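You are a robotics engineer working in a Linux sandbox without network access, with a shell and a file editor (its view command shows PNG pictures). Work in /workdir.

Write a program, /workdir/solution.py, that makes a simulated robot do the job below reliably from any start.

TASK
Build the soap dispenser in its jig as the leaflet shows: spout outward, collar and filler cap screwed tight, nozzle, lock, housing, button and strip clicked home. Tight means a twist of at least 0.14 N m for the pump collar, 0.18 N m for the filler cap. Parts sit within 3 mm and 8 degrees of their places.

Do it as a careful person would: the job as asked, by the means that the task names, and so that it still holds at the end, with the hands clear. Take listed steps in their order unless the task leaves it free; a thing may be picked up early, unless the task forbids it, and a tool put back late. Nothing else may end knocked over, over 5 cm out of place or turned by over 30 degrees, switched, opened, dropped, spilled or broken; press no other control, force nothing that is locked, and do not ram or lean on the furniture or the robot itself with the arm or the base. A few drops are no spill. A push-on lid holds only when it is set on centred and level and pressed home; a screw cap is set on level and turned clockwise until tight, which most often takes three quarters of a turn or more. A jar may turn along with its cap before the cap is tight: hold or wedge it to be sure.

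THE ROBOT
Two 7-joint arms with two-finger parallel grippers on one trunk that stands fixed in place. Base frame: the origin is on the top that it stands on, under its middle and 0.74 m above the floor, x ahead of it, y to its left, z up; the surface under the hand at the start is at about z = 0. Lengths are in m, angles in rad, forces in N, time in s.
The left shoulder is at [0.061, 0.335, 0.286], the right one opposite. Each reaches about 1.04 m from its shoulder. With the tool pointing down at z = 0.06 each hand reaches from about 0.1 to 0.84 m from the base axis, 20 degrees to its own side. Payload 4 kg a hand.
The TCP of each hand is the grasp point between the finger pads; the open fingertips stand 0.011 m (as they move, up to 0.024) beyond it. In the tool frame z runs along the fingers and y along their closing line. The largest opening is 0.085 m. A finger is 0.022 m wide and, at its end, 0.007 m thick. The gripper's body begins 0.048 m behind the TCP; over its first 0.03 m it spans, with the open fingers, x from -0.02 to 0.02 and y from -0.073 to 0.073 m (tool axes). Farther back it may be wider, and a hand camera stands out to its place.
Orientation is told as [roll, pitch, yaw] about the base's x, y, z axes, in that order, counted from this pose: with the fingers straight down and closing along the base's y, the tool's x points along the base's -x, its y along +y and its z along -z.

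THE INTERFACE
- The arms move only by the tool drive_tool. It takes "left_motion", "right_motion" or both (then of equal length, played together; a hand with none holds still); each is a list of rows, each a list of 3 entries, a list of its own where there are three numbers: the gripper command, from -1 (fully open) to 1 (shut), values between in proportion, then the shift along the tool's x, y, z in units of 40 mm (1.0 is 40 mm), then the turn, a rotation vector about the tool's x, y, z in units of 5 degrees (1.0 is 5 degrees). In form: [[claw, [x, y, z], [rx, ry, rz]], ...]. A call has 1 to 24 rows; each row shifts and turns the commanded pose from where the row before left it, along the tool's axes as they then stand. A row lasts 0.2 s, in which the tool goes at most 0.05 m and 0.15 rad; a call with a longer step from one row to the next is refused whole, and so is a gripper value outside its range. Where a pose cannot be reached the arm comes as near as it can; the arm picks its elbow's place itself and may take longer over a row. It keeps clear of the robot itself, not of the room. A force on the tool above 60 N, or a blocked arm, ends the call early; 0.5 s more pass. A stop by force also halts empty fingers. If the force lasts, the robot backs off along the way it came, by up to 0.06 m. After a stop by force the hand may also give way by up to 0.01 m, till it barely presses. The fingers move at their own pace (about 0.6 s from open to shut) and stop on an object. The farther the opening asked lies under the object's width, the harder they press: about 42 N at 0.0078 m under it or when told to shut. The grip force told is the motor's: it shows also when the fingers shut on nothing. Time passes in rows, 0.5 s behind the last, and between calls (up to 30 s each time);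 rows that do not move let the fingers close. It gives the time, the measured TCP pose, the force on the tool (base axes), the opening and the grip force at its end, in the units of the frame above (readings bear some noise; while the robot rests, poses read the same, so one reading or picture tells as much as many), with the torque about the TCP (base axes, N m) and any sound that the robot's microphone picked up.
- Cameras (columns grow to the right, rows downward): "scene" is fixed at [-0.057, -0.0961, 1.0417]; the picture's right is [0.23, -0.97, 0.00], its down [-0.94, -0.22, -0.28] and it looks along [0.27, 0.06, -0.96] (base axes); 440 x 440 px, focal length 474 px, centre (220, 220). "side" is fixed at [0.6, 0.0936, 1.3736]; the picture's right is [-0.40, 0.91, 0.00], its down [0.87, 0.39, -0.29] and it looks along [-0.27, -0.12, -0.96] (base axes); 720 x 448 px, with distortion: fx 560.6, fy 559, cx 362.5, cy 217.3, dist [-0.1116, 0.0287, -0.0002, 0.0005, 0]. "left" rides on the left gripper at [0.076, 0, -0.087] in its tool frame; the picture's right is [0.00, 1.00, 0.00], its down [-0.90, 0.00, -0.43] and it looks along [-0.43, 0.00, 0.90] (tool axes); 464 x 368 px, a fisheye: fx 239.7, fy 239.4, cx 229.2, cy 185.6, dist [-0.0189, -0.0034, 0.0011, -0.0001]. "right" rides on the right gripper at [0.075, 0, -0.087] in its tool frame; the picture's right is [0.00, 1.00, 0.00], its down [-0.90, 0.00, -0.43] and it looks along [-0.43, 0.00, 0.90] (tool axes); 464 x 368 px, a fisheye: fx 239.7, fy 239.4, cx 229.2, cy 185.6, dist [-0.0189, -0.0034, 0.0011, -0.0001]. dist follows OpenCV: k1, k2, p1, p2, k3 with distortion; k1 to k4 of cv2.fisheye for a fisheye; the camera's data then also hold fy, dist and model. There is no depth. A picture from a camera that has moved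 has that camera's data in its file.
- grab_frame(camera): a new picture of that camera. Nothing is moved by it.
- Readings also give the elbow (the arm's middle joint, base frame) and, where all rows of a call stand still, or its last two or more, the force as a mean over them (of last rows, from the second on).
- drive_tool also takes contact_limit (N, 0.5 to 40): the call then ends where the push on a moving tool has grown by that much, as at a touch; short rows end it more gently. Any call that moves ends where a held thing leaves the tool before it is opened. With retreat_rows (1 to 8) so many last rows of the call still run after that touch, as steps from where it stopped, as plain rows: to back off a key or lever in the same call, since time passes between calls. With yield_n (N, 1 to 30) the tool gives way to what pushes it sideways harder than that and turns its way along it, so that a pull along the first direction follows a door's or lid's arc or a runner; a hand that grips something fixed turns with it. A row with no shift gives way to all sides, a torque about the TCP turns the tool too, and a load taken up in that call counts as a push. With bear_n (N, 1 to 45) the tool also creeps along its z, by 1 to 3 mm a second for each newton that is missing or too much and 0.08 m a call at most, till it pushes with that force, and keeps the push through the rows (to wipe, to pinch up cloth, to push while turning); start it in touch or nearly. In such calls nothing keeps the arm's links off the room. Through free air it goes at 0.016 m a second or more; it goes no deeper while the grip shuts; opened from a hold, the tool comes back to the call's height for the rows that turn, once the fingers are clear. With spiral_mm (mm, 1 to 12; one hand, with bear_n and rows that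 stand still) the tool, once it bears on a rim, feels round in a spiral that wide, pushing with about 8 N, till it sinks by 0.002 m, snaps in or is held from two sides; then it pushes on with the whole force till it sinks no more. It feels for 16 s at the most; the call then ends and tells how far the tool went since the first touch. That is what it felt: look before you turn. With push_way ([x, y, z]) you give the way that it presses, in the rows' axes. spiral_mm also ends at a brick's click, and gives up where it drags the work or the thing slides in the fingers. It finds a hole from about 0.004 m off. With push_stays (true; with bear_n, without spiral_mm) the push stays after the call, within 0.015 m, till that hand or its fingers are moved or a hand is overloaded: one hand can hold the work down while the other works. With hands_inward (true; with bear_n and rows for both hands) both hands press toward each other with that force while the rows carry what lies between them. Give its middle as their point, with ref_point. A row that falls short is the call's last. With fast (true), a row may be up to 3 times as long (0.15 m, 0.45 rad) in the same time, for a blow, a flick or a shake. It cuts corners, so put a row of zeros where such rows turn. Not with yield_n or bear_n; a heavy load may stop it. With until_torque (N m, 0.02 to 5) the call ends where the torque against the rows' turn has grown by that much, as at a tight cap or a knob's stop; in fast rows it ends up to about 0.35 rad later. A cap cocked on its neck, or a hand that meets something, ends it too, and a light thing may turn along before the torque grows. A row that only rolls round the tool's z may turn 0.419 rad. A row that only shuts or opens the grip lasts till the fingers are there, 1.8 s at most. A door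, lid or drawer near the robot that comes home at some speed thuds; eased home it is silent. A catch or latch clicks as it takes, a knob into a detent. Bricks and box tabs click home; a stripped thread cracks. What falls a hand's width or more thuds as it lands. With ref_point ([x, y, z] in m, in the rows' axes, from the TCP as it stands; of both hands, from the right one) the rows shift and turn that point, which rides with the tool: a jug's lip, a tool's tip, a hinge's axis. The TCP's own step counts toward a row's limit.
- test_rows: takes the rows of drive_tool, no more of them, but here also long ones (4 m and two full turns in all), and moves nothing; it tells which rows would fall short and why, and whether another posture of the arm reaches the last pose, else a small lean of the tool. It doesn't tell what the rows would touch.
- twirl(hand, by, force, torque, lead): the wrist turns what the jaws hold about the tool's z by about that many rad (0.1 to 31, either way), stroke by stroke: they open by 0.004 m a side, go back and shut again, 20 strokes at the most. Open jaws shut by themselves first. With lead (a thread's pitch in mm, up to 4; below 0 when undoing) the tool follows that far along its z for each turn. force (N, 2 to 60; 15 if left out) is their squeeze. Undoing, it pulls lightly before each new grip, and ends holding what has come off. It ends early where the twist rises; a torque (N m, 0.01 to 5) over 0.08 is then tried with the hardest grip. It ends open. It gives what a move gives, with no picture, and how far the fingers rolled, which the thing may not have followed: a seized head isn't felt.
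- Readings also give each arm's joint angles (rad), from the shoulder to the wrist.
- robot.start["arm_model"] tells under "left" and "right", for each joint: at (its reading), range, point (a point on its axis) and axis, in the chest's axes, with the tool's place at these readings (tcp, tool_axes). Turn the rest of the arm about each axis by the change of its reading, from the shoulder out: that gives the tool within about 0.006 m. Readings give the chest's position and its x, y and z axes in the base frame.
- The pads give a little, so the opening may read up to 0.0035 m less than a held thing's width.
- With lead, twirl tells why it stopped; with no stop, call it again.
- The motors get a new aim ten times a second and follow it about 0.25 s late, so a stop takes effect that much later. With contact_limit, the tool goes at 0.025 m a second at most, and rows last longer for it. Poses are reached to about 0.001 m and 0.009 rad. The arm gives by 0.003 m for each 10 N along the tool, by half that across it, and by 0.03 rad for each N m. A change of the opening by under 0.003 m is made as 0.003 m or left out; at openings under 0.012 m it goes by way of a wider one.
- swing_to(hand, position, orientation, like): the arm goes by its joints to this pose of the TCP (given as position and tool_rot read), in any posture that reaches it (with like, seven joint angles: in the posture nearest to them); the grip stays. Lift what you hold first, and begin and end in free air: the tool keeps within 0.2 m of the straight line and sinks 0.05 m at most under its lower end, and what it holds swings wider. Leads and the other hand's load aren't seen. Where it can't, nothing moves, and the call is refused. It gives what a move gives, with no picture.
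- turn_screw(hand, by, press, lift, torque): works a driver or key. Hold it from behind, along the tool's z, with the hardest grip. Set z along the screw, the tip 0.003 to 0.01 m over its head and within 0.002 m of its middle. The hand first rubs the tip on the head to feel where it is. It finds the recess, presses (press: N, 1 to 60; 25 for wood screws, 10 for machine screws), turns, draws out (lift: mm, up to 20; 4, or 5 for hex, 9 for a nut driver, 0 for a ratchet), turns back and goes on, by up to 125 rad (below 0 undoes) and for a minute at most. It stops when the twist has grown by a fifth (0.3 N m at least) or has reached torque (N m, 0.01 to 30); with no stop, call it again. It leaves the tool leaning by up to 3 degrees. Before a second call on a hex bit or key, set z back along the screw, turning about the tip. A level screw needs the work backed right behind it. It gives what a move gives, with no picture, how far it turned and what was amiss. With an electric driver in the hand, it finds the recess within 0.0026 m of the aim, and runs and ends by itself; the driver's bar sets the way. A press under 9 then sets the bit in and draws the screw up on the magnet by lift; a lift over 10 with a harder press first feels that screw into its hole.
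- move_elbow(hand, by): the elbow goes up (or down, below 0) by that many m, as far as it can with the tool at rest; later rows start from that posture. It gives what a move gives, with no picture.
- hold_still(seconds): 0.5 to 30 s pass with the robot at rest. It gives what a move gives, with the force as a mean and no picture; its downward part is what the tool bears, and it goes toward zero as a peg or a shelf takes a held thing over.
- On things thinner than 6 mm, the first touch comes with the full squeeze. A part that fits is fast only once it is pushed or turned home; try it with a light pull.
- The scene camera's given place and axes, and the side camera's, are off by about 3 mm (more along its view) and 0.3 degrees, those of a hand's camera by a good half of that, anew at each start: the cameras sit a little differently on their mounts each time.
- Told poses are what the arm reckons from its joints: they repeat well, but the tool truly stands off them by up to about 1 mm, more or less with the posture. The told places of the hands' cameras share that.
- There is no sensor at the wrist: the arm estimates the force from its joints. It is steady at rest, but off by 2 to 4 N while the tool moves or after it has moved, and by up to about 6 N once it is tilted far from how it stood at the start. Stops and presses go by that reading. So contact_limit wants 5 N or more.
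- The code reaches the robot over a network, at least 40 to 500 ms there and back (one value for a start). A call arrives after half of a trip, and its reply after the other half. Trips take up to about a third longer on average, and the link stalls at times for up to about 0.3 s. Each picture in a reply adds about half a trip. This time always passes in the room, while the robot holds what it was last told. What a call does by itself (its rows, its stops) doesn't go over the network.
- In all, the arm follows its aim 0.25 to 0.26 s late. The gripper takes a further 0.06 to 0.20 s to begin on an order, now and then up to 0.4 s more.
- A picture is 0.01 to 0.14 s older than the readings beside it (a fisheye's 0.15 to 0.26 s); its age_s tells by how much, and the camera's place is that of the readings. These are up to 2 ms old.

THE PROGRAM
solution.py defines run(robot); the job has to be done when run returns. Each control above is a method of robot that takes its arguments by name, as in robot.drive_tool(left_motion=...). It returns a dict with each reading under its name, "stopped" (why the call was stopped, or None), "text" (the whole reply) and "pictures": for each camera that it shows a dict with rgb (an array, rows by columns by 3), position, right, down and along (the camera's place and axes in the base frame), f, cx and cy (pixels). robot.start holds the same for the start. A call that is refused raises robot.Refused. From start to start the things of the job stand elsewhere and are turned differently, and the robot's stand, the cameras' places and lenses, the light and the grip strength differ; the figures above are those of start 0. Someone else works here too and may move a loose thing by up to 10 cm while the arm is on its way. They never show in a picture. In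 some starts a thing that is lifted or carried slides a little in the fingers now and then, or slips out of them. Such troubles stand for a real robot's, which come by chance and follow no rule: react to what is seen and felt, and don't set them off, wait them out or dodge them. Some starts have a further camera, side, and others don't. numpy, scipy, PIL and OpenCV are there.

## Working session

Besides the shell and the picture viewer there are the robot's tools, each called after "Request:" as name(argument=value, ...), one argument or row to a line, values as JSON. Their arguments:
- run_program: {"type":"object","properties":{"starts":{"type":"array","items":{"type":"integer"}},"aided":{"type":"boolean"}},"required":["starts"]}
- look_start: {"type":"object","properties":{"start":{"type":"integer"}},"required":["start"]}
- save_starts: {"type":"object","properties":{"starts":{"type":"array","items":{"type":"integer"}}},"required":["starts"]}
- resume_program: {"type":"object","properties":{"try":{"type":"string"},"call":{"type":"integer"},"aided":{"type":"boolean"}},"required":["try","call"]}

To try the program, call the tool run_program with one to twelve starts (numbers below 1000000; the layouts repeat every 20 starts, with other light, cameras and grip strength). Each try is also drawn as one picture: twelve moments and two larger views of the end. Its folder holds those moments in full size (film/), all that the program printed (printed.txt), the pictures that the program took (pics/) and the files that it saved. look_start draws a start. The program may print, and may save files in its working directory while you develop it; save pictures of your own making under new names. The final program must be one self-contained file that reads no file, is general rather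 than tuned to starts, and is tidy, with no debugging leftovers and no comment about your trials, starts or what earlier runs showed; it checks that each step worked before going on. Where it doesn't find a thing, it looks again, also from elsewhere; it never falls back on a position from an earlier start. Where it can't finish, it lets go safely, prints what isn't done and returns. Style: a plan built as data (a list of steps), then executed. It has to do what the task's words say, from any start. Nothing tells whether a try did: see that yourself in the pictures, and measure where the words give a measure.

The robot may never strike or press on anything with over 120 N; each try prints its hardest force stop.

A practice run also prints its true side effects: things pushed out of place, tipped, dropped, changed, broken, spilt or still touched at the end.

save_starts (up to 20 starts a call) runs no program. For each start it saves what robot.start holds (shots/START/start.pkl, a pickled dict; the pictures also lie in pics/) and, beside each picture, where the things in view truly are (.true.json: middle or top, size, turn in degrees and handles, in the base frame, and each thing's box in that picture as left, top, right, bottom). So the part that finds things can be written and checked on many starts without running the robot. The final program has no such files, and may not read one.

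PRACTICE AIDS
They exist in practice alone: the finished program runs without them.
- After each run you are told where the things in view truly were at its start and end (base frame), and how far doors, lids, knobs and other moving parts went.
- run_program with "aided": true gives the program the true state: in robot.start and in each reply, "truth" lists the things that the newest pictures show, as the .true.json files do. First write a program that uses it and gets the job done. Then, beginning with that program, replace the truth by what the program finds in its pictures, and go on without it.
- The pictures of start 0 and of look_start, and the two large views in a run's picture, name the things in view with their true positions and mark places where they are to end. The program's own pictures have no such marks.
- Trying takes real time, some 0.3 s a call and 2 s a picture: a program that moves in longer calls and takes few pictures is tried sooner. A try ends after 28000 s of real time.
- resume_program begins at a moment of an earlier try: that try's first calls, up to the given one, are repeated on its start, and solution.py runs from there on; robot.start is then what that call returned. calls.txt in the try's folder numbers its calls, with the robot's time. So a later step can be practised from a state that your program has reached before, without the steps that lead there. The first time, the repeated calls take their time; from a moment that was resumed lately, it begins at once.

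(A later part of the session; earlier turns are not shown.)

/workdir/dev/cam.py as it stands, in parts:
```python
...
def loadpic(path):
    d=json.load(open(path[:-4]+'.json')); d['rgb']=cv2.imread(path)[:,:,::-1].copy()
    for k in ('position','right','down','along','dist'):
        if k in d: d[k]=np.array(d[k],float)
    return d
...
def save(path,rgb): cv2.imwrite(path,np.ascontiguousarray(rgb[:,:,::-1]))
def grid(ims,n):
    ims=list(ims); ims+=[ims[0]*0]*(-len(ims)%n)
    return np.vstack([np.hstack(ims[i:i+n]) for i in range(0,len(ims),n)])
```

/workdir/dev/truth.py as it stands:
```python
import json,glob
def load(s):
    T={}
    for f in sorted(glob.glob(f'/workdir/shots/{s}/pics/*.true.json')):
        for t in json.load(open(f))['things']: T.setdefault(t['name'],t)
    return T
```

View /tmp/l0.png

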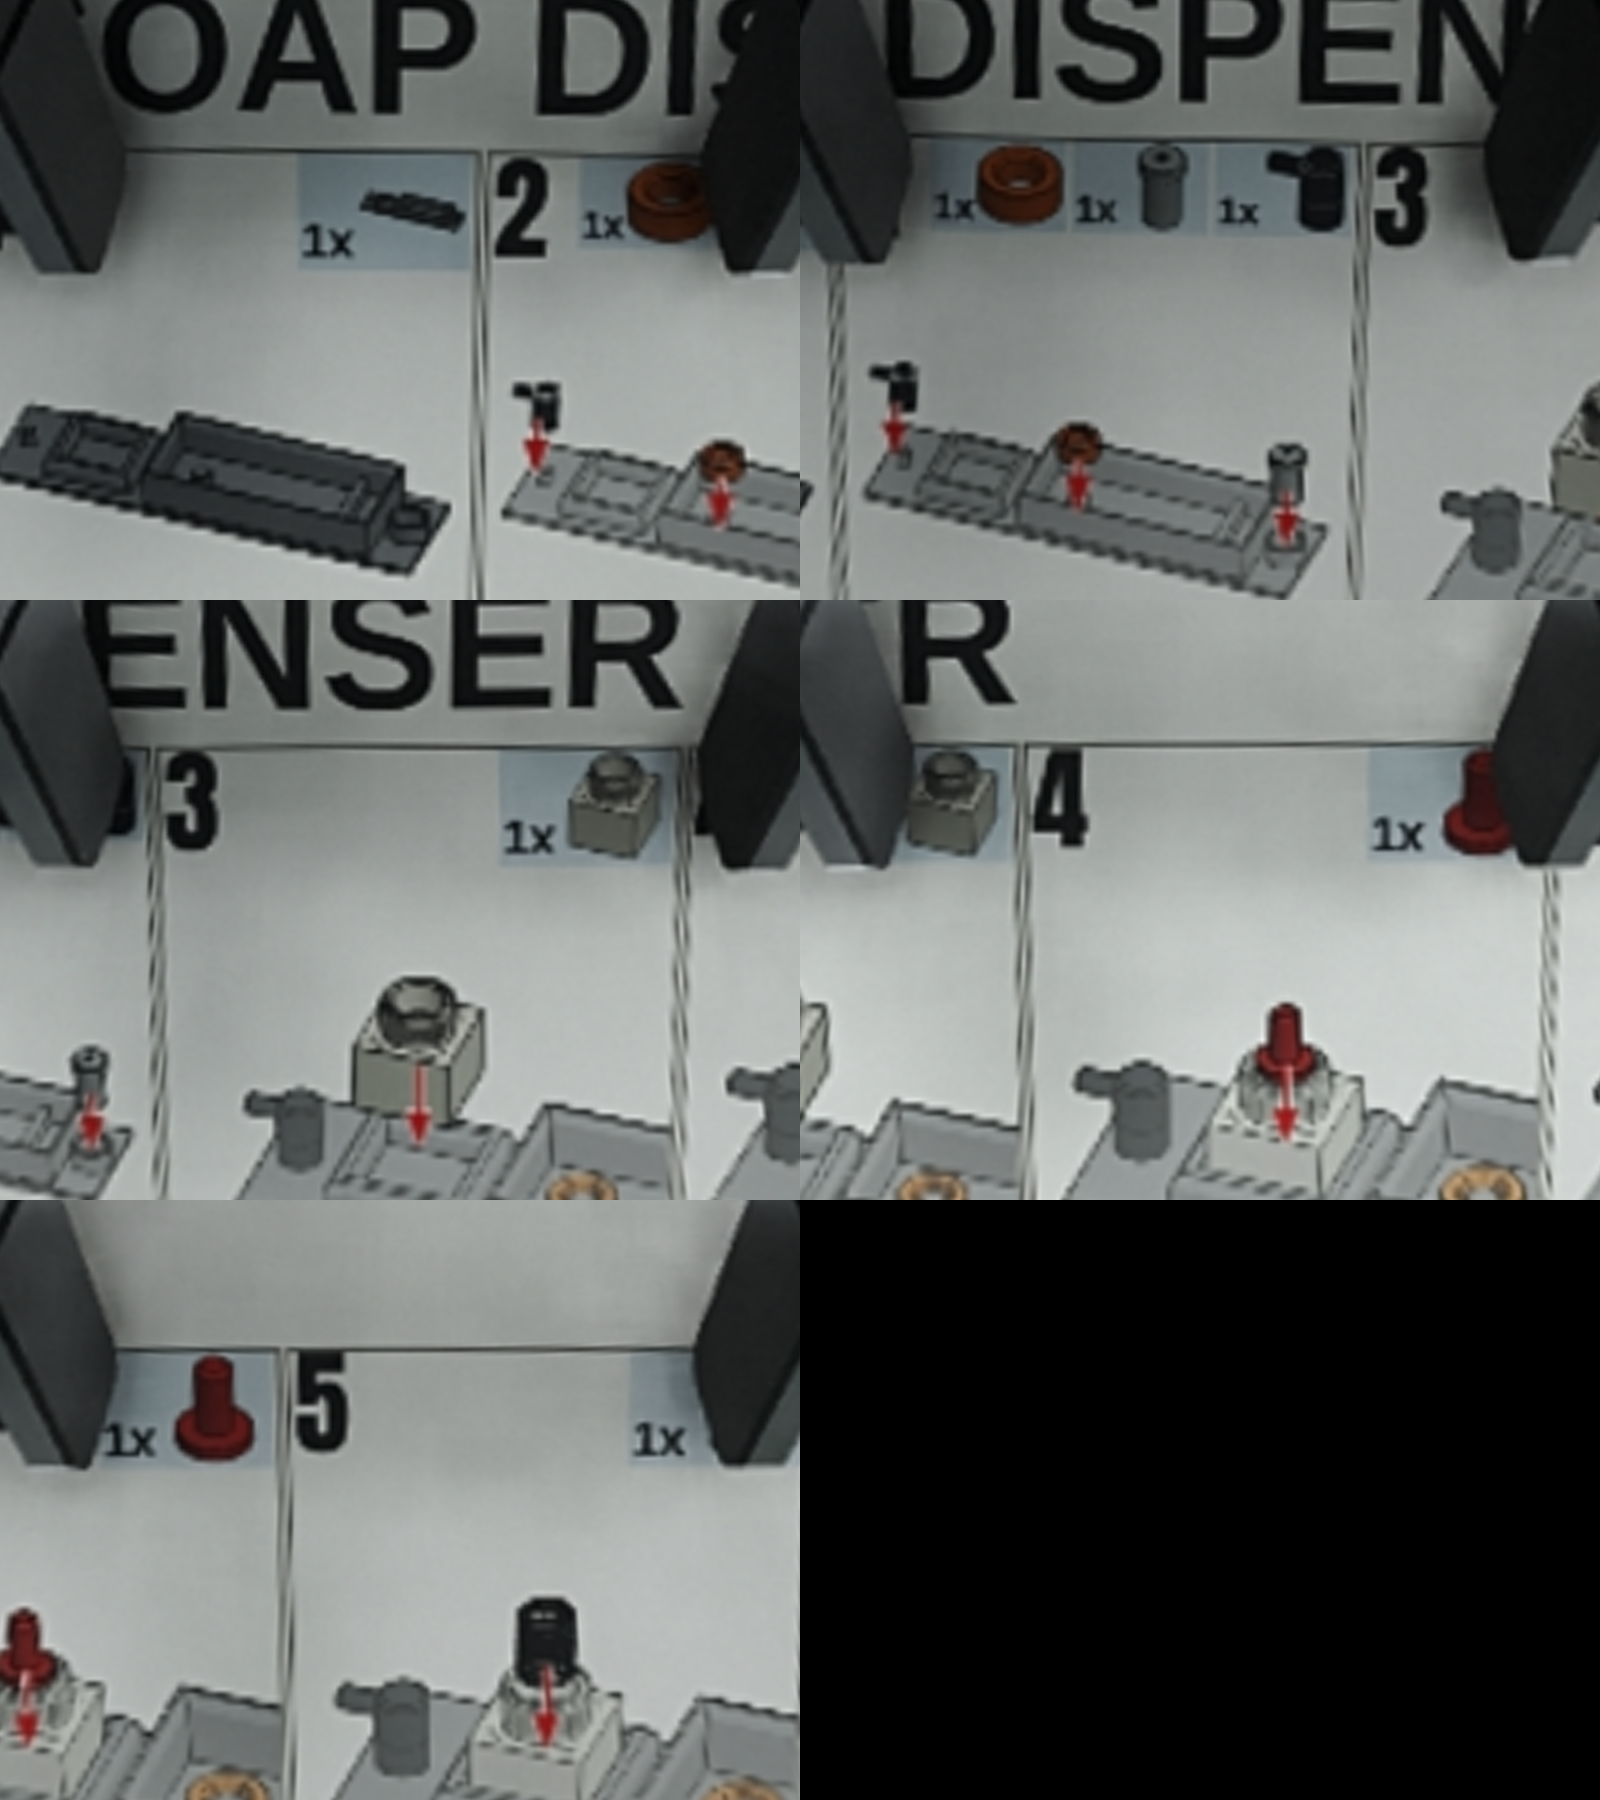

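View /tmp/l1.png

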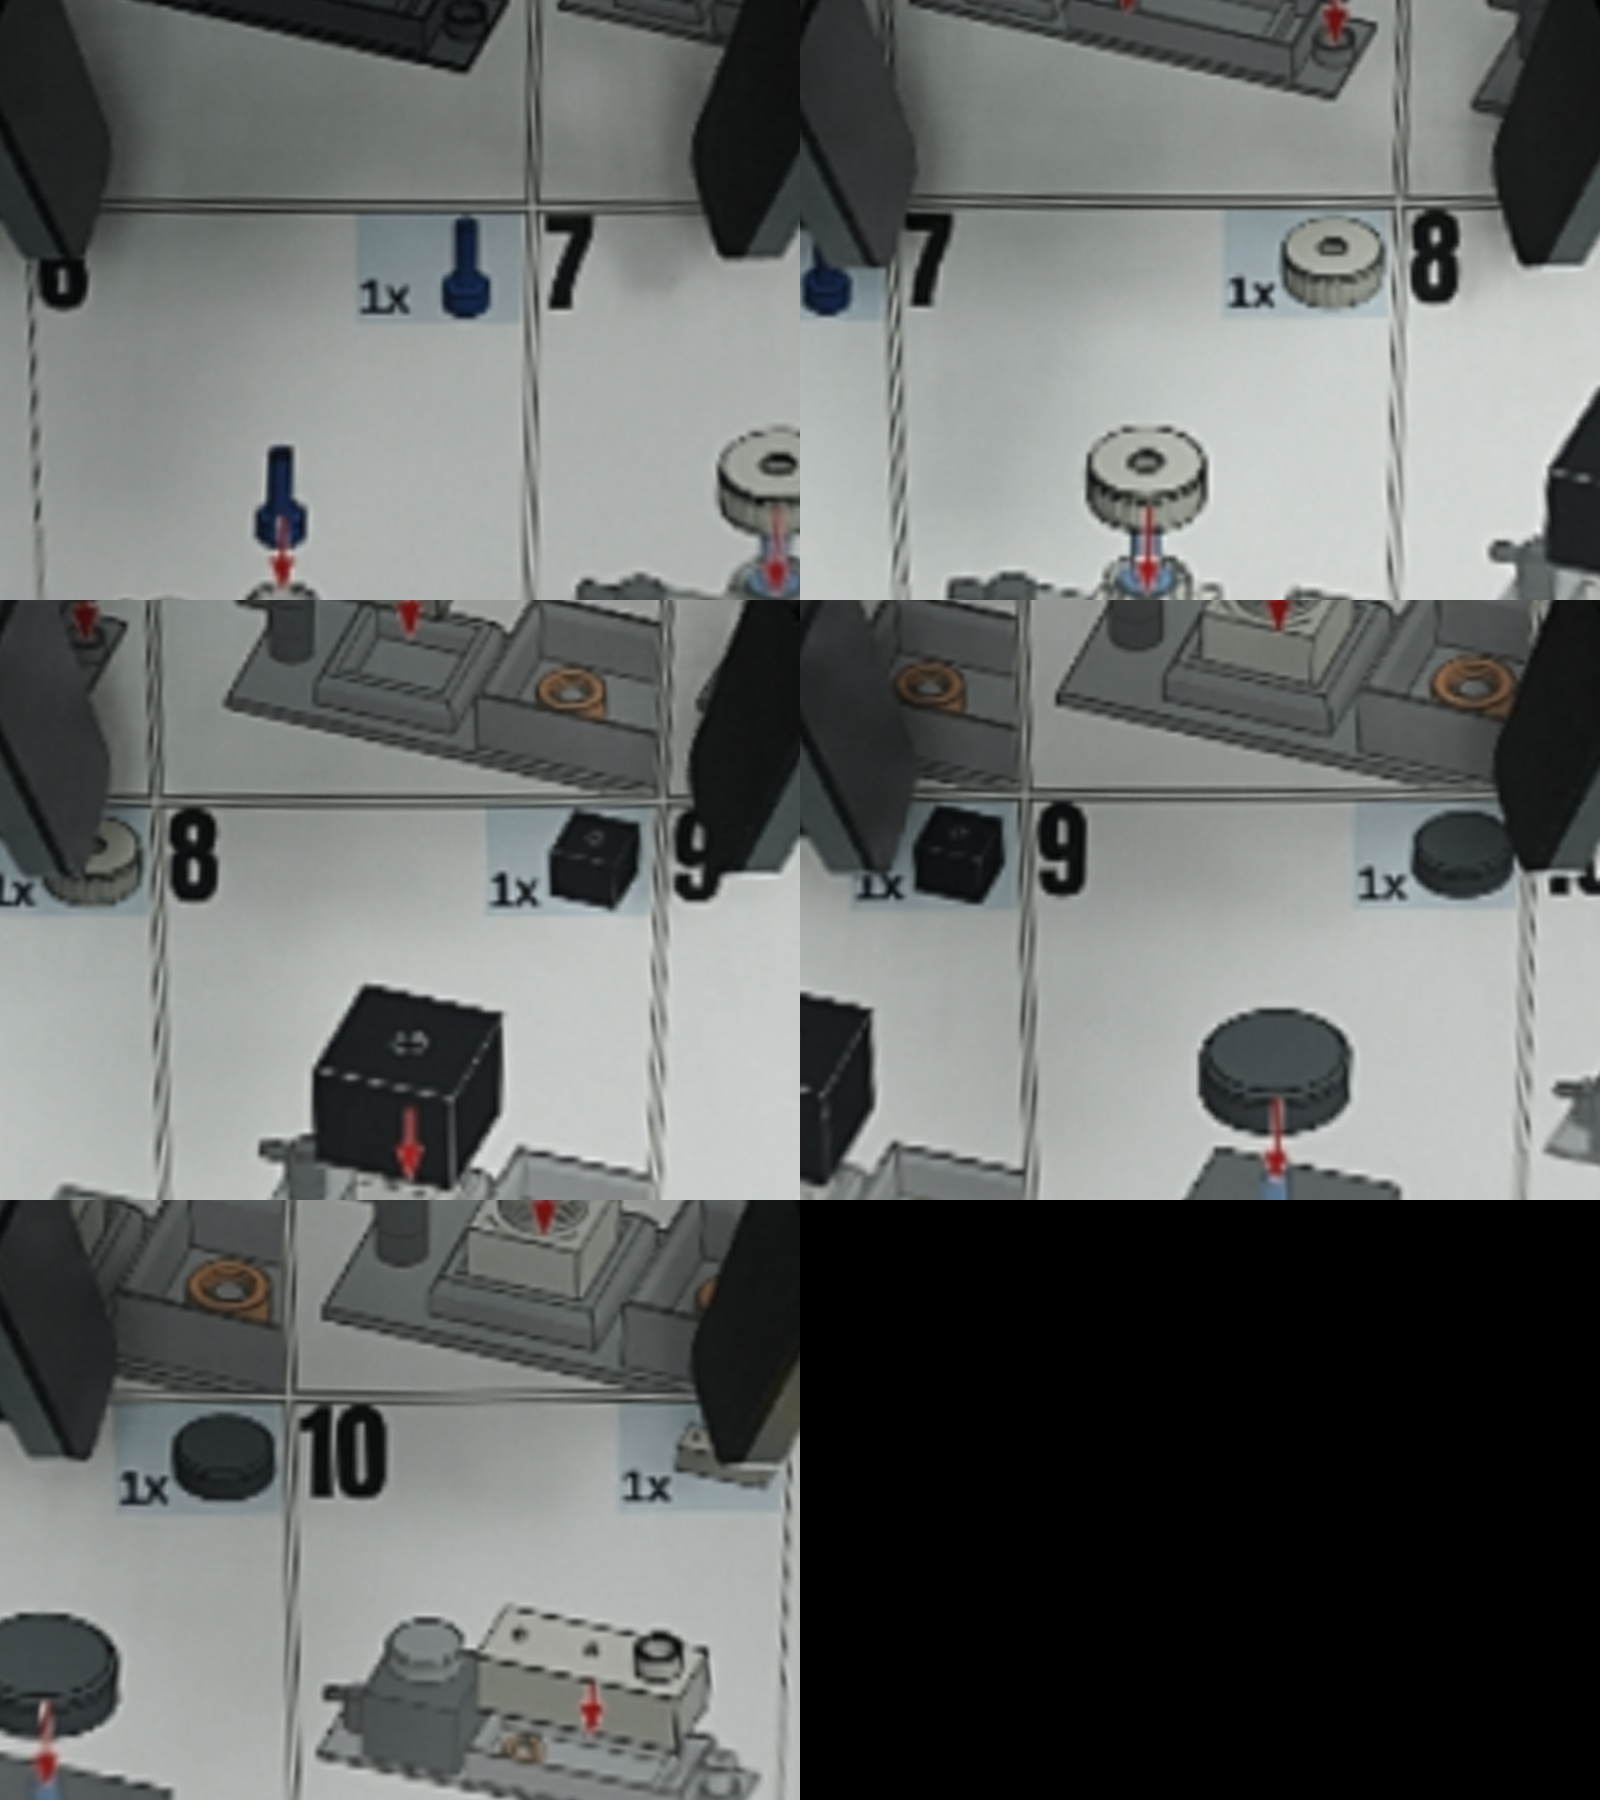

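View /tmp/l2.png

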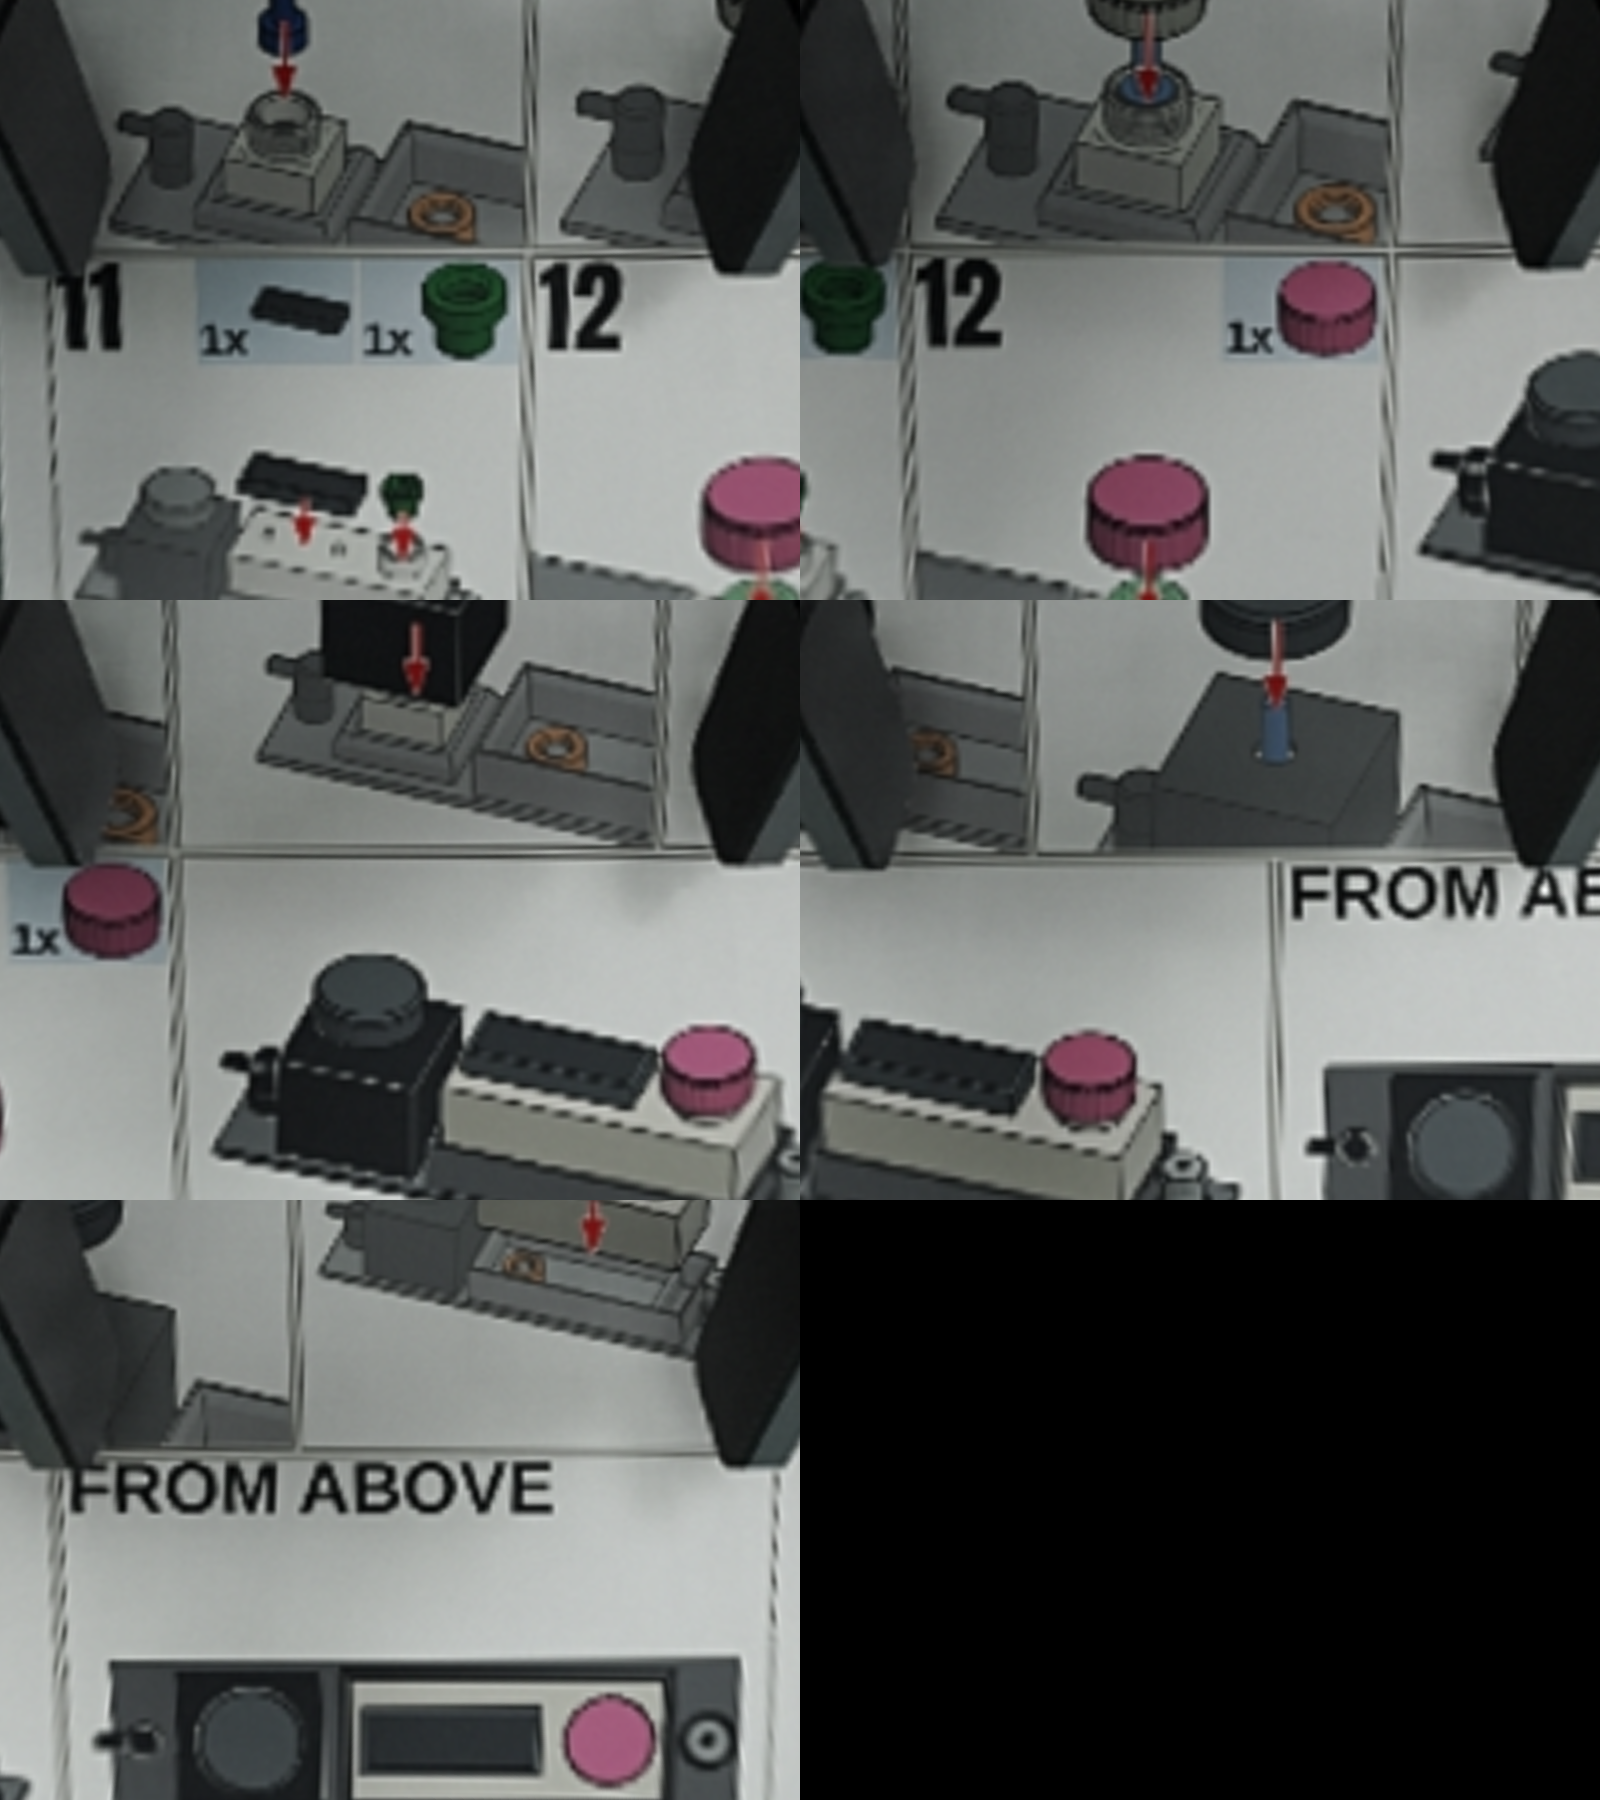

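```bash
cd /workdir
cat > dev/base.py <<'E'
import numpy as np, cv2, time, json
from scipy.spatial.transform import Rotation as Rot
R0 = np.diag([-1.0, 1.0, -1.0])
def rpy_to_R(rpy): return Rot.from_euler('xyz', rpy).as_matrix() @ R0
def R_to_rpy(R): return Rot.from_matrix(R @ R0).as_euler('xyz')
def Rd(roll=0, pitch=0, yaw=0): return rpy_to_R(np.radians([roll, pitch, yaw]))
class Bot:
    def __init__(s, robot):
        s.r = robot; s.last = robot.start; s.claw = {'left': -1, 'right': -1}
        s.cmd = {h: s.pose(h) for h in s.claw}; s.T={}; s.see(robot.start)
    def see(s,r):
        for t in r.get('truth',[]): s.T[t['name']]=t
    def pose(s, h): return np.array(s.last[h + '_position']), rpy_to_R(s.last[h + '_tool_rot'])
    def rows(s, h, p1, R1, step=0.04, astep=0.13):
        p, R = s.cmd[h]; p1 = np.array(p1, float)
        rv = Rot.from_matrix(R.T @ R1).as_rotvec()
        n = max(1, int(np.ceil(max(np.linalg.norm(p1 - p) / step, np.linalg.norm(rv) / astep))))
        out = []; d = (p1 - p) / n
        for i in range(n):
            Ri = R @ Rot.from_rotvec(rv * i / n).as_matrix()
            out.append([s.claw[h], list(Ri.T @ d / 0.04), list(np.degrees(rv / n) / 5)])
        return out
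    def move(s, h, p1, R1, step=0.04, **kw):
        rows = s.rows(h, p1, R1, step)
        s.cmd[h] = (np.array(p1,float), R1)
        for i in range(0, len(rows), 24):
            s.last = s.r.drive_tool(**{h + '_motion': rows[i:i + 24]}, **kw)
            if s.last['stopped']: print('stopped', s.last['stopped']); s.cmd[h]=s.pose(h); break
        return s.last
    def err(s,h):
        p,R=s.pose(h); return np.round((p-s.cmd[h][0])*1000,1), np.round(Rot.from_matrix(R@s.cmd[h][1].T).as_rotvec()*1000)
    def grip(s, h, w):
        s.claw[h] = float(np.clip(1 - 2 * w / 0.085, -1, 1))
        s.last = s.r.drive_tool(**{h + '_motion': [[s.claw[h], [0, 0, 0], [0, 0, 0]]]})
        return s.last
    def snap(s, c):
        s.g = s.r.grab_frame(camera=c); s.see(s.g); return s.g['pictures'][c]
E
cat > dev/e2.py <<'E'
def run(robot):
    b = Bot(robot)
    print(robot.start['truth'][:2])
    def look(h,name,tgt,yaw,pitch,dist=0.13,ang=22):
        R=Rd(0,pitch,yaw); a=np.radians(ang)
        d=R@np.array([-np.sin(a),0,np.cos(a)])
        p=np.array(tgt)-d*dist-R@np.array([0.076,0,-0.087])
        q=b.cmd[h][0]
        if np.linalg.norm((p-q)[:2])>0.1:
            b.move(h,[q[0],q[1],max(q[2],0.12)],b.cmd[h][1])
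            b.move(h,[p[0],p[1],max(p[2],0.12)],R)
        r=b.move(h,p,R); b.snap(h)
        print(name,h,np.round(p,3),yaw,pitch,*b.err(h),r[h+'_joint angles'],r[h+'_elbow'])
    b.move('right',[0.4,-0.35,0.25],Rd(0,0,-45))
    b.move('left',[0.4,0.1,0.25],Rd(0,0,45))
    for yaw in (0,90):
        for y in (0.035,-0.01,-0.07,-0.125,-0.17):
            look('left','plate',[0.366,y,0.025],yaw,0,0.125,0)
    for n,yaw in (('pump body',0),('pump collar',0),('check valve',0),('lock barrel',34),('soap nozzle',15),('pump housing',41),('blue piston',0),('pump spring',0),('push button',0)):
        c=b.T[n]['centre']
        look('left',n,c,yaw,0,0.125 if n!='pump housing' else 0.15,0)
        look('left',n,c,yaw,-30,0.14,20)
    b.move('left',[0.35,0.25,0.25],Rd(0,0,45))
    for n,yaw in (('soap tank',-2),('filler cap',-10),('tank seal',-20),('front strip',-49),('filler sieve',-90)):
        c=b.T[n]['centre']
        look('right',n,c,yaw,0,0.125 if n!='soap tank' else 0.16,0)
        look('right',n,c,yaw,-30,0.14 if n!='soap tank' else 0.18,20)
    print(b.last['text'])
E
cat dev/base.py dev/e2.py > solution.py
```

```text
(no output)
```

Request:
run_program(
  starts=[0],
  aided=true,
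)

```text
start 0: the program ran to its end; ended at 108 s after 107 calls; force stops 1, the hardest at 70 N; side effects: none; picture: runs/004_start0/film.png
truly, at the start (base frame, m): pump body middle [0.218, -0.02, 0.02], turned -31.0 degrees; check valve middle [0.219, 0.149, 0.011], turned -120.0 degrees; pump spring middle [0.464, 0.053, 0.011], turned -167.0 degrees; blue piston middle [0.46, 0.148, 0.02], turned 69.0 degrees; tank seal middle [0.286, -0.347, 0.005], turned -14.0 degrees; soap tank middle [0.394, -0.316, 0.028], turned 88.0 degrees; filler sieve middle [0.135, -0.109, 0.011], turned 161.0 degrees; pump collar middle [0.242, 0.051, 0.007], turned -132.0 degrees; soap nozzle middle [0.371, 0.204, 0.006], turned 105.0 degrees; lock barrel middle [0.311, 0.231, 0.009], turned 124.0 degrees; pump housing middle [0.303, 0.305, 0.024], turned -139.0 degrees; push button middle [0.521, 0.17, 0.008], turned -31.0 degrees; filler cap middle [0.292, -0.29, 0.009], turned 78.0 degrees; front strip middle [0.194, -0.316, 0.006], turned -49.0 degrees; leaflet middle [0.641, -0.152, 0.133], turned -90.0 degrees; back plate middle [0.366, -0.07, 0.024], turned -90.0 degrees
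truly, at the end (base frame, m): pump body middle [0.218, -0.02, 0.02], turned -31.0 degrees; check valve middle [0.219, 0.149, 0.011], turned -120.0 degrees; pump spring middle [0.464, 0.053, 0.011], turned -167.0 degrees; blue piston middle [0.46, 0.148, 0.02], turned 69.0 degrees; tank seal middle [0.277, -0.345, 0.005], turned -18.0 degrees; soap tank middle [0.327, -0.307, 0.028], turned 76.0 degrees; filler sieve middle [0.135, -0.109, 0.011], turned 161.0 degrees; pump collar middle [0.242, 0.051, 0.007], turned -132.0 degrees; soap nozzle middle [0.351, 0.195, 0.006], turned 98.0 degrees; lock barrel middle [0.311, 0.231, 0.009], turned 124.0 degrees; pump housing middle [0.303, 0.305, 0.024], turned -139.0 degrees; push button middle [0.521, 0.17, 0.008], turned -31.0 degrees; filler cap middle [0.287, -0.288, 0.009], turned 79.0 degrees; front strip middle [0.194, -0.316, 0.006], turned -49.0 degrees; back plate middle [0.366, -0.07, 0.024], turned -90.0 degrees; mesh strainer middle [0.231, -0.485, 0.01], turned -90.0 degrees
p tank right [ 0.47  -0.319  0.101] -2 0 [ 0.1  1.1 -0.6] [-5.  2. -0.] [-0.66, 0.848, -1.127, 1.899, 0.916, 1.031, 2.225] [0.3011, -0.528, 0.5679]
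soap tank right [ 0.365 -0.315  0.106] -2 -30 [22.9 -0.2  8.1] [  1. 110.   4.] [-0.866, 0.812, -1.501, 2.534, 1.623, 0.979, 1.326] [0.246, -0.5659, 0.58]
filler cap right [ 0.367 -0.303  0.047] -10 0 [18.   4.5 16.3] [ 28. 107.   6.] [-0.724, 1.049, -1.328, 2.101, 1.082, 1.136, 1.798] [0.324, -0.5772, 0.5011]
filler cap right [ 0.294 -0.29   0.062] -10 -30 [43.8 -4.9  8.9] [ 35. 301.  -3.] [-0.613, 0.791, -1.279, 2.531, 1.506, 0.899, 1.129] [0.296, -0.5079, 0.5859]
tank seal right [ 0.357 -0.373  0.043] -20 0 [ 34.8  -4.  -12.7] [ 37. 306.  -3.] [-0.813, 1.15, -1.185, 1.892, 0.977, 1.271, 1.977] [0.3151, -0.6139, 0.4629]
tank seal right [ 0.288 -0.348  0.058] -20 -30 [45.1 -6.   7.4] [ 41. 318.   0.] [-0.738, 0.766, -1.208, 2.532, 1.496, 0.888, 1.147] [0.266, -0.531, 0.5931]
front strip right [ 0.244 -0.373  0.044] -49 0 [43.8 -4.6 22.8] [ 45. 318.  -2.] [-0.948, 0.915, -1.171, 2.201, 0.841, 1.084, 1.485] [0.2451, -0.6029, 0.5469]
front strip right [ 0.195 -0.318  0.059] -49 -30 [52.  -5.  38.1] [ 41. 328.  -1.] [-0.36, 0.89, -1.494, 2.532, 1.059, 1.318, 0.368] [0.3581, -0.4538, 0.5559]
filler sieve right [ 0.135 -0.185  0.049] -90 0 [50.8 -5.8 62.8] [ 38. 323.   1.] [-0.407, 0.82, -1.428, 2.374, 0.672, 0.915, 0.054] [0.3338, -0.4602, 0.578]
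filler sieve right [ 0.135 -0.111  0.064] -90 -30 [56.3 -6.3 65. ] [ 39. 324.  -2.] [0.342, 0.918, -1.129, 1.895, 0.553, 1.429, -0.112] [0.3748, -0.228, 0.546]
t: 107.7
left_position: [0.4321, 0.1674, 0.2039]
left_tool_rot: [-0.077, -0.049, 0.305]
left_wrist_force: [0.7, -0.1, -1.3]
left_ft_torque: [-0.03, 0.32, 0.03]
left_width: 0.0852
left_gripper_force: 0.1
left_joint angles: [-0.452, 1.033, -1.745, 1.854, 1.07, 1.506, 1.386]
left_elbow: [0.377, 0.498, 0.5072]
right_position: [0.1913, -0.1174, 0.1286]
right_tool_rot: [-0.362, -0.456, -1.401]
right_wrist_force: [0.0, 2.9, -1.7]
right_ft_torque: [-0.63, -0.06, 0.3]
right_width: 0.0852
right_gripper_force: 0.0
right_joint angles: [0.342, 0.918, -1.129, 1.895, 0.553, 1.429, -0.112]
right_elbow: [0.3748, -0.228, 0.546]
right joints allow a turn about the tool's z of: [4.712, -3.84]
the left upper arm leant on something, up to 9 N
chest position: [0.0001, 0.0001, 0.2857]
chest axes: [[1.0, 0.0, 0.0], [0.0, 1.0, 0.0001], [0.0, -0.0001, 1.0]]
hardest press of base, trunk or arm so far: 50 N
stops so far: 4, the hardest at 70 N
```

```bash
cd /workdir; cut -c1-220 runs/004_start0/printed.txt | head -42
```

```text
[{'name': 'pump body', 'centre': [0.218, -0.02, 0.02], 'size': [0.034, 0.034, 0.04], 'yaw': -31.0, 'tilt': 0, 'foot_top_z': [0.0, 0.04]}, {'name': 'check valve', 'centre': [0.219, 0.149, 0.011], 'size': [0.017, 0.017, 0.
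plate left [0.442 0.035 0.063] 0 0 [-0.2 -0.5 -0.2] [ 0.  0. -2.] [0.349, 0.773, -0.492, 1.689, 0.476, 0.801, 2.084] [0.3362, 0.2361, 0.5889]
plate left [ 0.442 -0.01   0.063] 0 0 [-0.1 -0.4 -0.3] [ 2. -2.  2.] [0.449, 0.813, -0.468, 1.583, 0.452, 0.853, 2.047] [0.3358, 0.2042, 0.5769]
plate left [ 0.442 -0.07   0.063] 0 0 [-0.5 -0.5 -0.1] [2. 0. 3.] [0.555, 0.887, -0.466, 1.414, 0.445, 0.948, 2.002] [0.3391, 0.1639, 0.554]
plate left [ 0.442 -0.125  0.063] 0 0 [ 0.4 -0.1 -0.1] [ 2. -2.  3.] [0.648, 0.963, -0.464, 1.232, 0.442, 1.044, 1.979] [0.3381, 0.1268, 0.5281]
plate left [ 0.442 -0.17   0.063] 0 0 [-0.7 -0.3 -0.2] [2. 0. 2.] [0.726, 1.038, -0.461, 1.054, 0.436, 1.138, 1.972] [0.334, 0.095, 0.5021]
plate left [0.366 0.111 0.063] 90 0 [-0.1  0.  -0.5] [2. 0. 0.] [0.545, 0.555, -0.103, 2.068, 0.112, 0.525, 0.843] [0.252, 0.2198, 0.6439]
plate left [0.366 0.066 0.063] 90 0 [ 0.  -0.3 -0.1] [ 3. -2.  0.] [0.641, 0.592, -0.099, 1.976, 0.106, 0.579, 0.759] [0.251, 0.194, 0.635]
plate left [0.366 0.006 0.063] 90 0 [ 0.6 -0.6  0. ] [ 3. -2.  0.] [0.749, 0.653, -0.096, 1.831, 0.101, 0.661, 0.667] [0.2508, 0.1602, 0.62]
plate left [ 0.366 -0.049  0.063] 90 0 [ 0.   0.1 -0.5] [ 3. -2.  0.] [0.843, 0.717, -0.073, 1.684, 0.075, 0.745, 0.616] [0.248, 0.127, 0.6031]
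plate left [ 0.366 -0.094  0.063] 90 0 [0.4 0.  0.2] [ 2. -2.  0.] [0.901, 0.775, -0.073, 1.548, 0.073, 0.82, 0.567] [0.247, 0.1029, 0.587]
pump body left [ 0.294 -0.02   0.058] 0 0 [ 0.  -0.2  0.2] [-0. -4. -2.] [0.672, 0.677, -0.45, 1.913, 0.471, 0.654, 1.726] [0.268, 0.1719, 0.615]
pump body left [ 0.22  -0.02   0.073] 0 -30 [-0.1 -0.3  0.2] [ 0. -0.  0.] [1.627, 0.595, 0.101, 2.176, 0.963, 0.578, 0.724] [0.0522, 0.094, 0.6337]
pump collar left [0.318 0.051 0.045] 0 0 [ 0.3 -0.1  0.3] [ 4.  3. -2.] [0.51, 0.651, -0.438, 2.053, 0.517, 0.548, 1.826] [0.2838, 0.212, 0.6221]
pump collar left [0.244 0.051 0.06 ] 0 -30 [-0.3  0.  -0.1] [ 3.  3. -1.] [1.883, 0.634, 0.572, 2.414, 1.117, 0.211, 0.625] [-0.011, 0.0881, 0.623]
check valve left [0.295 0.149 0.049] 0 0 [-0.6 -0.4 -0.3] [-2.  1.  5.] [0.475, 0.508, -0.232, 2.327, 0.34, 0.335, 2.136] [0.2431, 0.2421, 0.6539]
check valve left [0.221 0.149 0.064] 0 -30 [46.4 -0.1 -9. ] [  2. 334.   3.] [1.054, 0.436, 0.225, 2.527, 0.667, 0.08, 1.623] [0.1531, 0.177, 0.667]
lock barrel left [0.374 0.273 0.047] 34 0 [ 49.3 -11.1 -35.8] [-35. 262. -10.] [0.009, 0.792, -0.173, 1.852, 0.075, 0.763, 2.351] [0.3591, 0.3332, 0.582]
lock barrel left [0.313 0.232 0.062] 34 -30 [ 40.5  -1.1 -38.4] [ -4. 332.  -2.] [0.853, 0.646, 0.325, 2.295, 0.342, 0.305, 1.682] [0.2319, 0.1421, 0.621]
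stopped stopped in row 2 (left hand): the force on the tool passed its limit at 70 N (the readings are from after the stop); the commanded pose is now the measured one
soap nozzle left [0.424 0.215 0.044] 15 0 [0. 0. 0.] [0. 0. 0.] [0.075, 0.881, -0.248, 1.628, 0.115, 0.913, 2.546] [0.3828, 0.311, 0.555]
soap nozzle left [0.353 0.196 0.059] 15 -30 [ 1.1 -0.7 -0.2] [ 8. 13.  5.] [0.056, 1.302, -1.492, 2.529, 1.623, 1.798, 0.316] [0.4639, 0.319, 0.4041]
stopped stopped in row 4 (left hand): the arm was blocked (forearm on something outside); the commanded pose is now the measured one
stopped stopped in row 2 (left hand): the arm was blocked (forearm on something outside); the commanded pose is now the measured one
pump housing left [0.36  0.355 0.087] 41 0 [0. 0. 0.] [0. 0. 0.] [-0.41, 1.169, -1.812, 2.426, 1.34, 1.658, 0.695] [0.4079, 0.496, 0.456]
pump housing left [0.305 0.306 0.077] 41 -30 [ 32.  -32.5  27.4] [ -71.  113. -186.] [-0.344, 0.885, -1.504, 2.527, 1.382, 1.333, 0.489] [0.3589, 0.4489, 0.557]
blue piston left [0.536 0.148 0.058] 0 0 [ -4.  -74.2  17. ] [ -66.  108. -186.] [-0.117, 1.372, -1.531, 1.363, 1.243, 1.555, 2.087] [0.4669, 0.389, 0.3751]
blue piston left [0.462 0.148 0.073] 0 -30 [ -1.2 -59.2  24.4] [ -70.  108. -186.] [-0.218, 1.175, -1.508, 2.147, 1.707, 1.311, 1.316] [0.4341, 0.425, 0.454]
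pump spring left [0.54  0.053 0.049] 0 0 [-22.8 -73.3  24.4] [ -72.  112. -187.] [0.098, 1.37, -1.485, 1.21, 1.223, 1.538, 2.037] [0.4699, 0.3011, 0.3759]
pump spring left [0.466 0.053 0.064] 0 -30 [-19.2 -58.2  31.6] [ -72.  103. -184.] [0.058, 1.15, -1.414, 1.988, 1.684, 1.312, 1.22] [0.442, 0.319, 0.463]
push button left [0.597 0.17  0.046] 0 0 [ -6.3 -88.6  14.8] [ -86.  107. -200.] [-0.089, 1.417, -1.515, 1.145, 1.271, 1.578, 2.286] [0.472, 0.378, 0.3572]
push button left [0.523 0.17  0.061] 0 -30 [ -0.5 -71.2  16.1] [ -74.  110. -182.] [-0.278, 1.253, -1.463, 2.009, 1.758, 1.262, 1.499] [0.439, 0.45, 0.4231]
stopped stopped in row 7 (left hand): the arm was blocked (upper arm on something outside); the commanded pose is now the measured one
soap tank right [ 0.47  -0.319  0.101] -2 0 [ 0.1  1.1 -0.6] [-5.  2. -0.] [-0.66, 0.848, -1.127, 1.899, 0.916, 1.031, 2.225] [0.3011, -0.528, 0.5679]
soap tank right [ 0.365 -0.315  0.106] -2 -30 [22.9 -0.2  8.1] [  1. 110.   4.] [-0.866, 0.812, -1.501, 2.534, 1.623, 0.979, 1.326] [0.246, -0.5659, 0.58]
filler cap right [ 0.367 -0.303  0.047] -10 0 [18.   4.5 16.3] [ 28. 107.   6.] [-0.724, 1.049, -1.328, 2.101, 1.082, 1.136, 1.798] [0.324, -0.5772, 0.5011]
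filler cap right [ 0.294 -0.29   0.062] -10 -30 [43.8 -4.9  8.9] [ 35. 301.  -3.] [-0.613, 0.791, -1.279, 2.531, 1.506, 0.899, 1.129] [0.296, -0.5079, 0.5859]
tank seal right [ 0.357 -0.373  0.043] -20 0 [ 34.8  -4.  -12.7] [ 37. 306.  -3.] [-0.813, 1.15, -1.185, 1.892, 0.977, 1.271, 1.977] [0.3151, -0.6139, 0.4629]
tank seal right [ 0.288 -0.348  0.058] -20 -30 [45.1 -6.   7.4] [ 41. 318.   0.] [-0.738, 0.766, -1.208, 2.532, 1.496, 0.888, 1.147] [0.266, -0.531, 0.5931]
front strip right [ 0.244 -0.373  0.044] -49 0 [43.8 -4.6 22.8] [ 45. 318.  -2.] [-0.948, 0.915, -1.171, 2.201, 0.841, 1.084, 1.485] [0.2451, -0.6029, 0.5469]
front strip right [ 0.195 -0.318  0.059] -49 -30 [52.  -5.  38.1] [ 41. 328.  -1.] [-0.36, 0.89, -1.494, 2.532, 1.059, 1.318, 0.368] [0.3581, -0.4538, 0.5559]
filler sieve right [ 0.135 -0.185  0.049] -90 0 [50.8 -5.8 62.8] [ 38. 323.   1.] [-0.407, 0.82, -1.428, 2.374, 0.672, 0.915, 0.054] [0.3338, -0.4602, 0.578]
```

```bash
cd /workdir; python3 - <<'E'
import sys,glob; sys.path.insert(0,'dev')
from cam import *
fs=sorted(f for f in glob.glob('runs/004_start0/pics/*.png') if not '/000' in f)
print(len(fs)); print([f[-13:] for f in fs])
ims=[cv2.resize(loadpic(f)['rgb'][0:260,72:392],None,fx=2.5,fy=2.5,interpolation=cv2.INTER_CUBIC) for f in fs]
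save('/tmp/a.png',grid([ims[i] for i in (0,2,4,5,7,9)],2))
E
```

```text
38
['/005_left.png', '/007_left.png', '/009_left.png', '/011_left.png', '/013_left.png', '/018_left.png', '/021_left.png', '/023_left.png', '/025_left.png', '/027_left.png', '/032_left.png', '/034_left.png', '/039_left.png', '/041_left.png', '/046_left.png', '/048_left.png', '/053_left.png', '/055_left.png', '/060_left.png', '/065_left.png', '/070_left.png', '/072_left.png', '/077_left.png', '/079_left.png', '/084_left.png', '/086_left.png', '/091_left.png', '/093_left.png', '097_right.png', '101_right.png', '104_right.png', '106_right.png', '111_right.png', '113_right.png', '115_right.png', '118_right.png', '122_right.png', '125_right.png']
```

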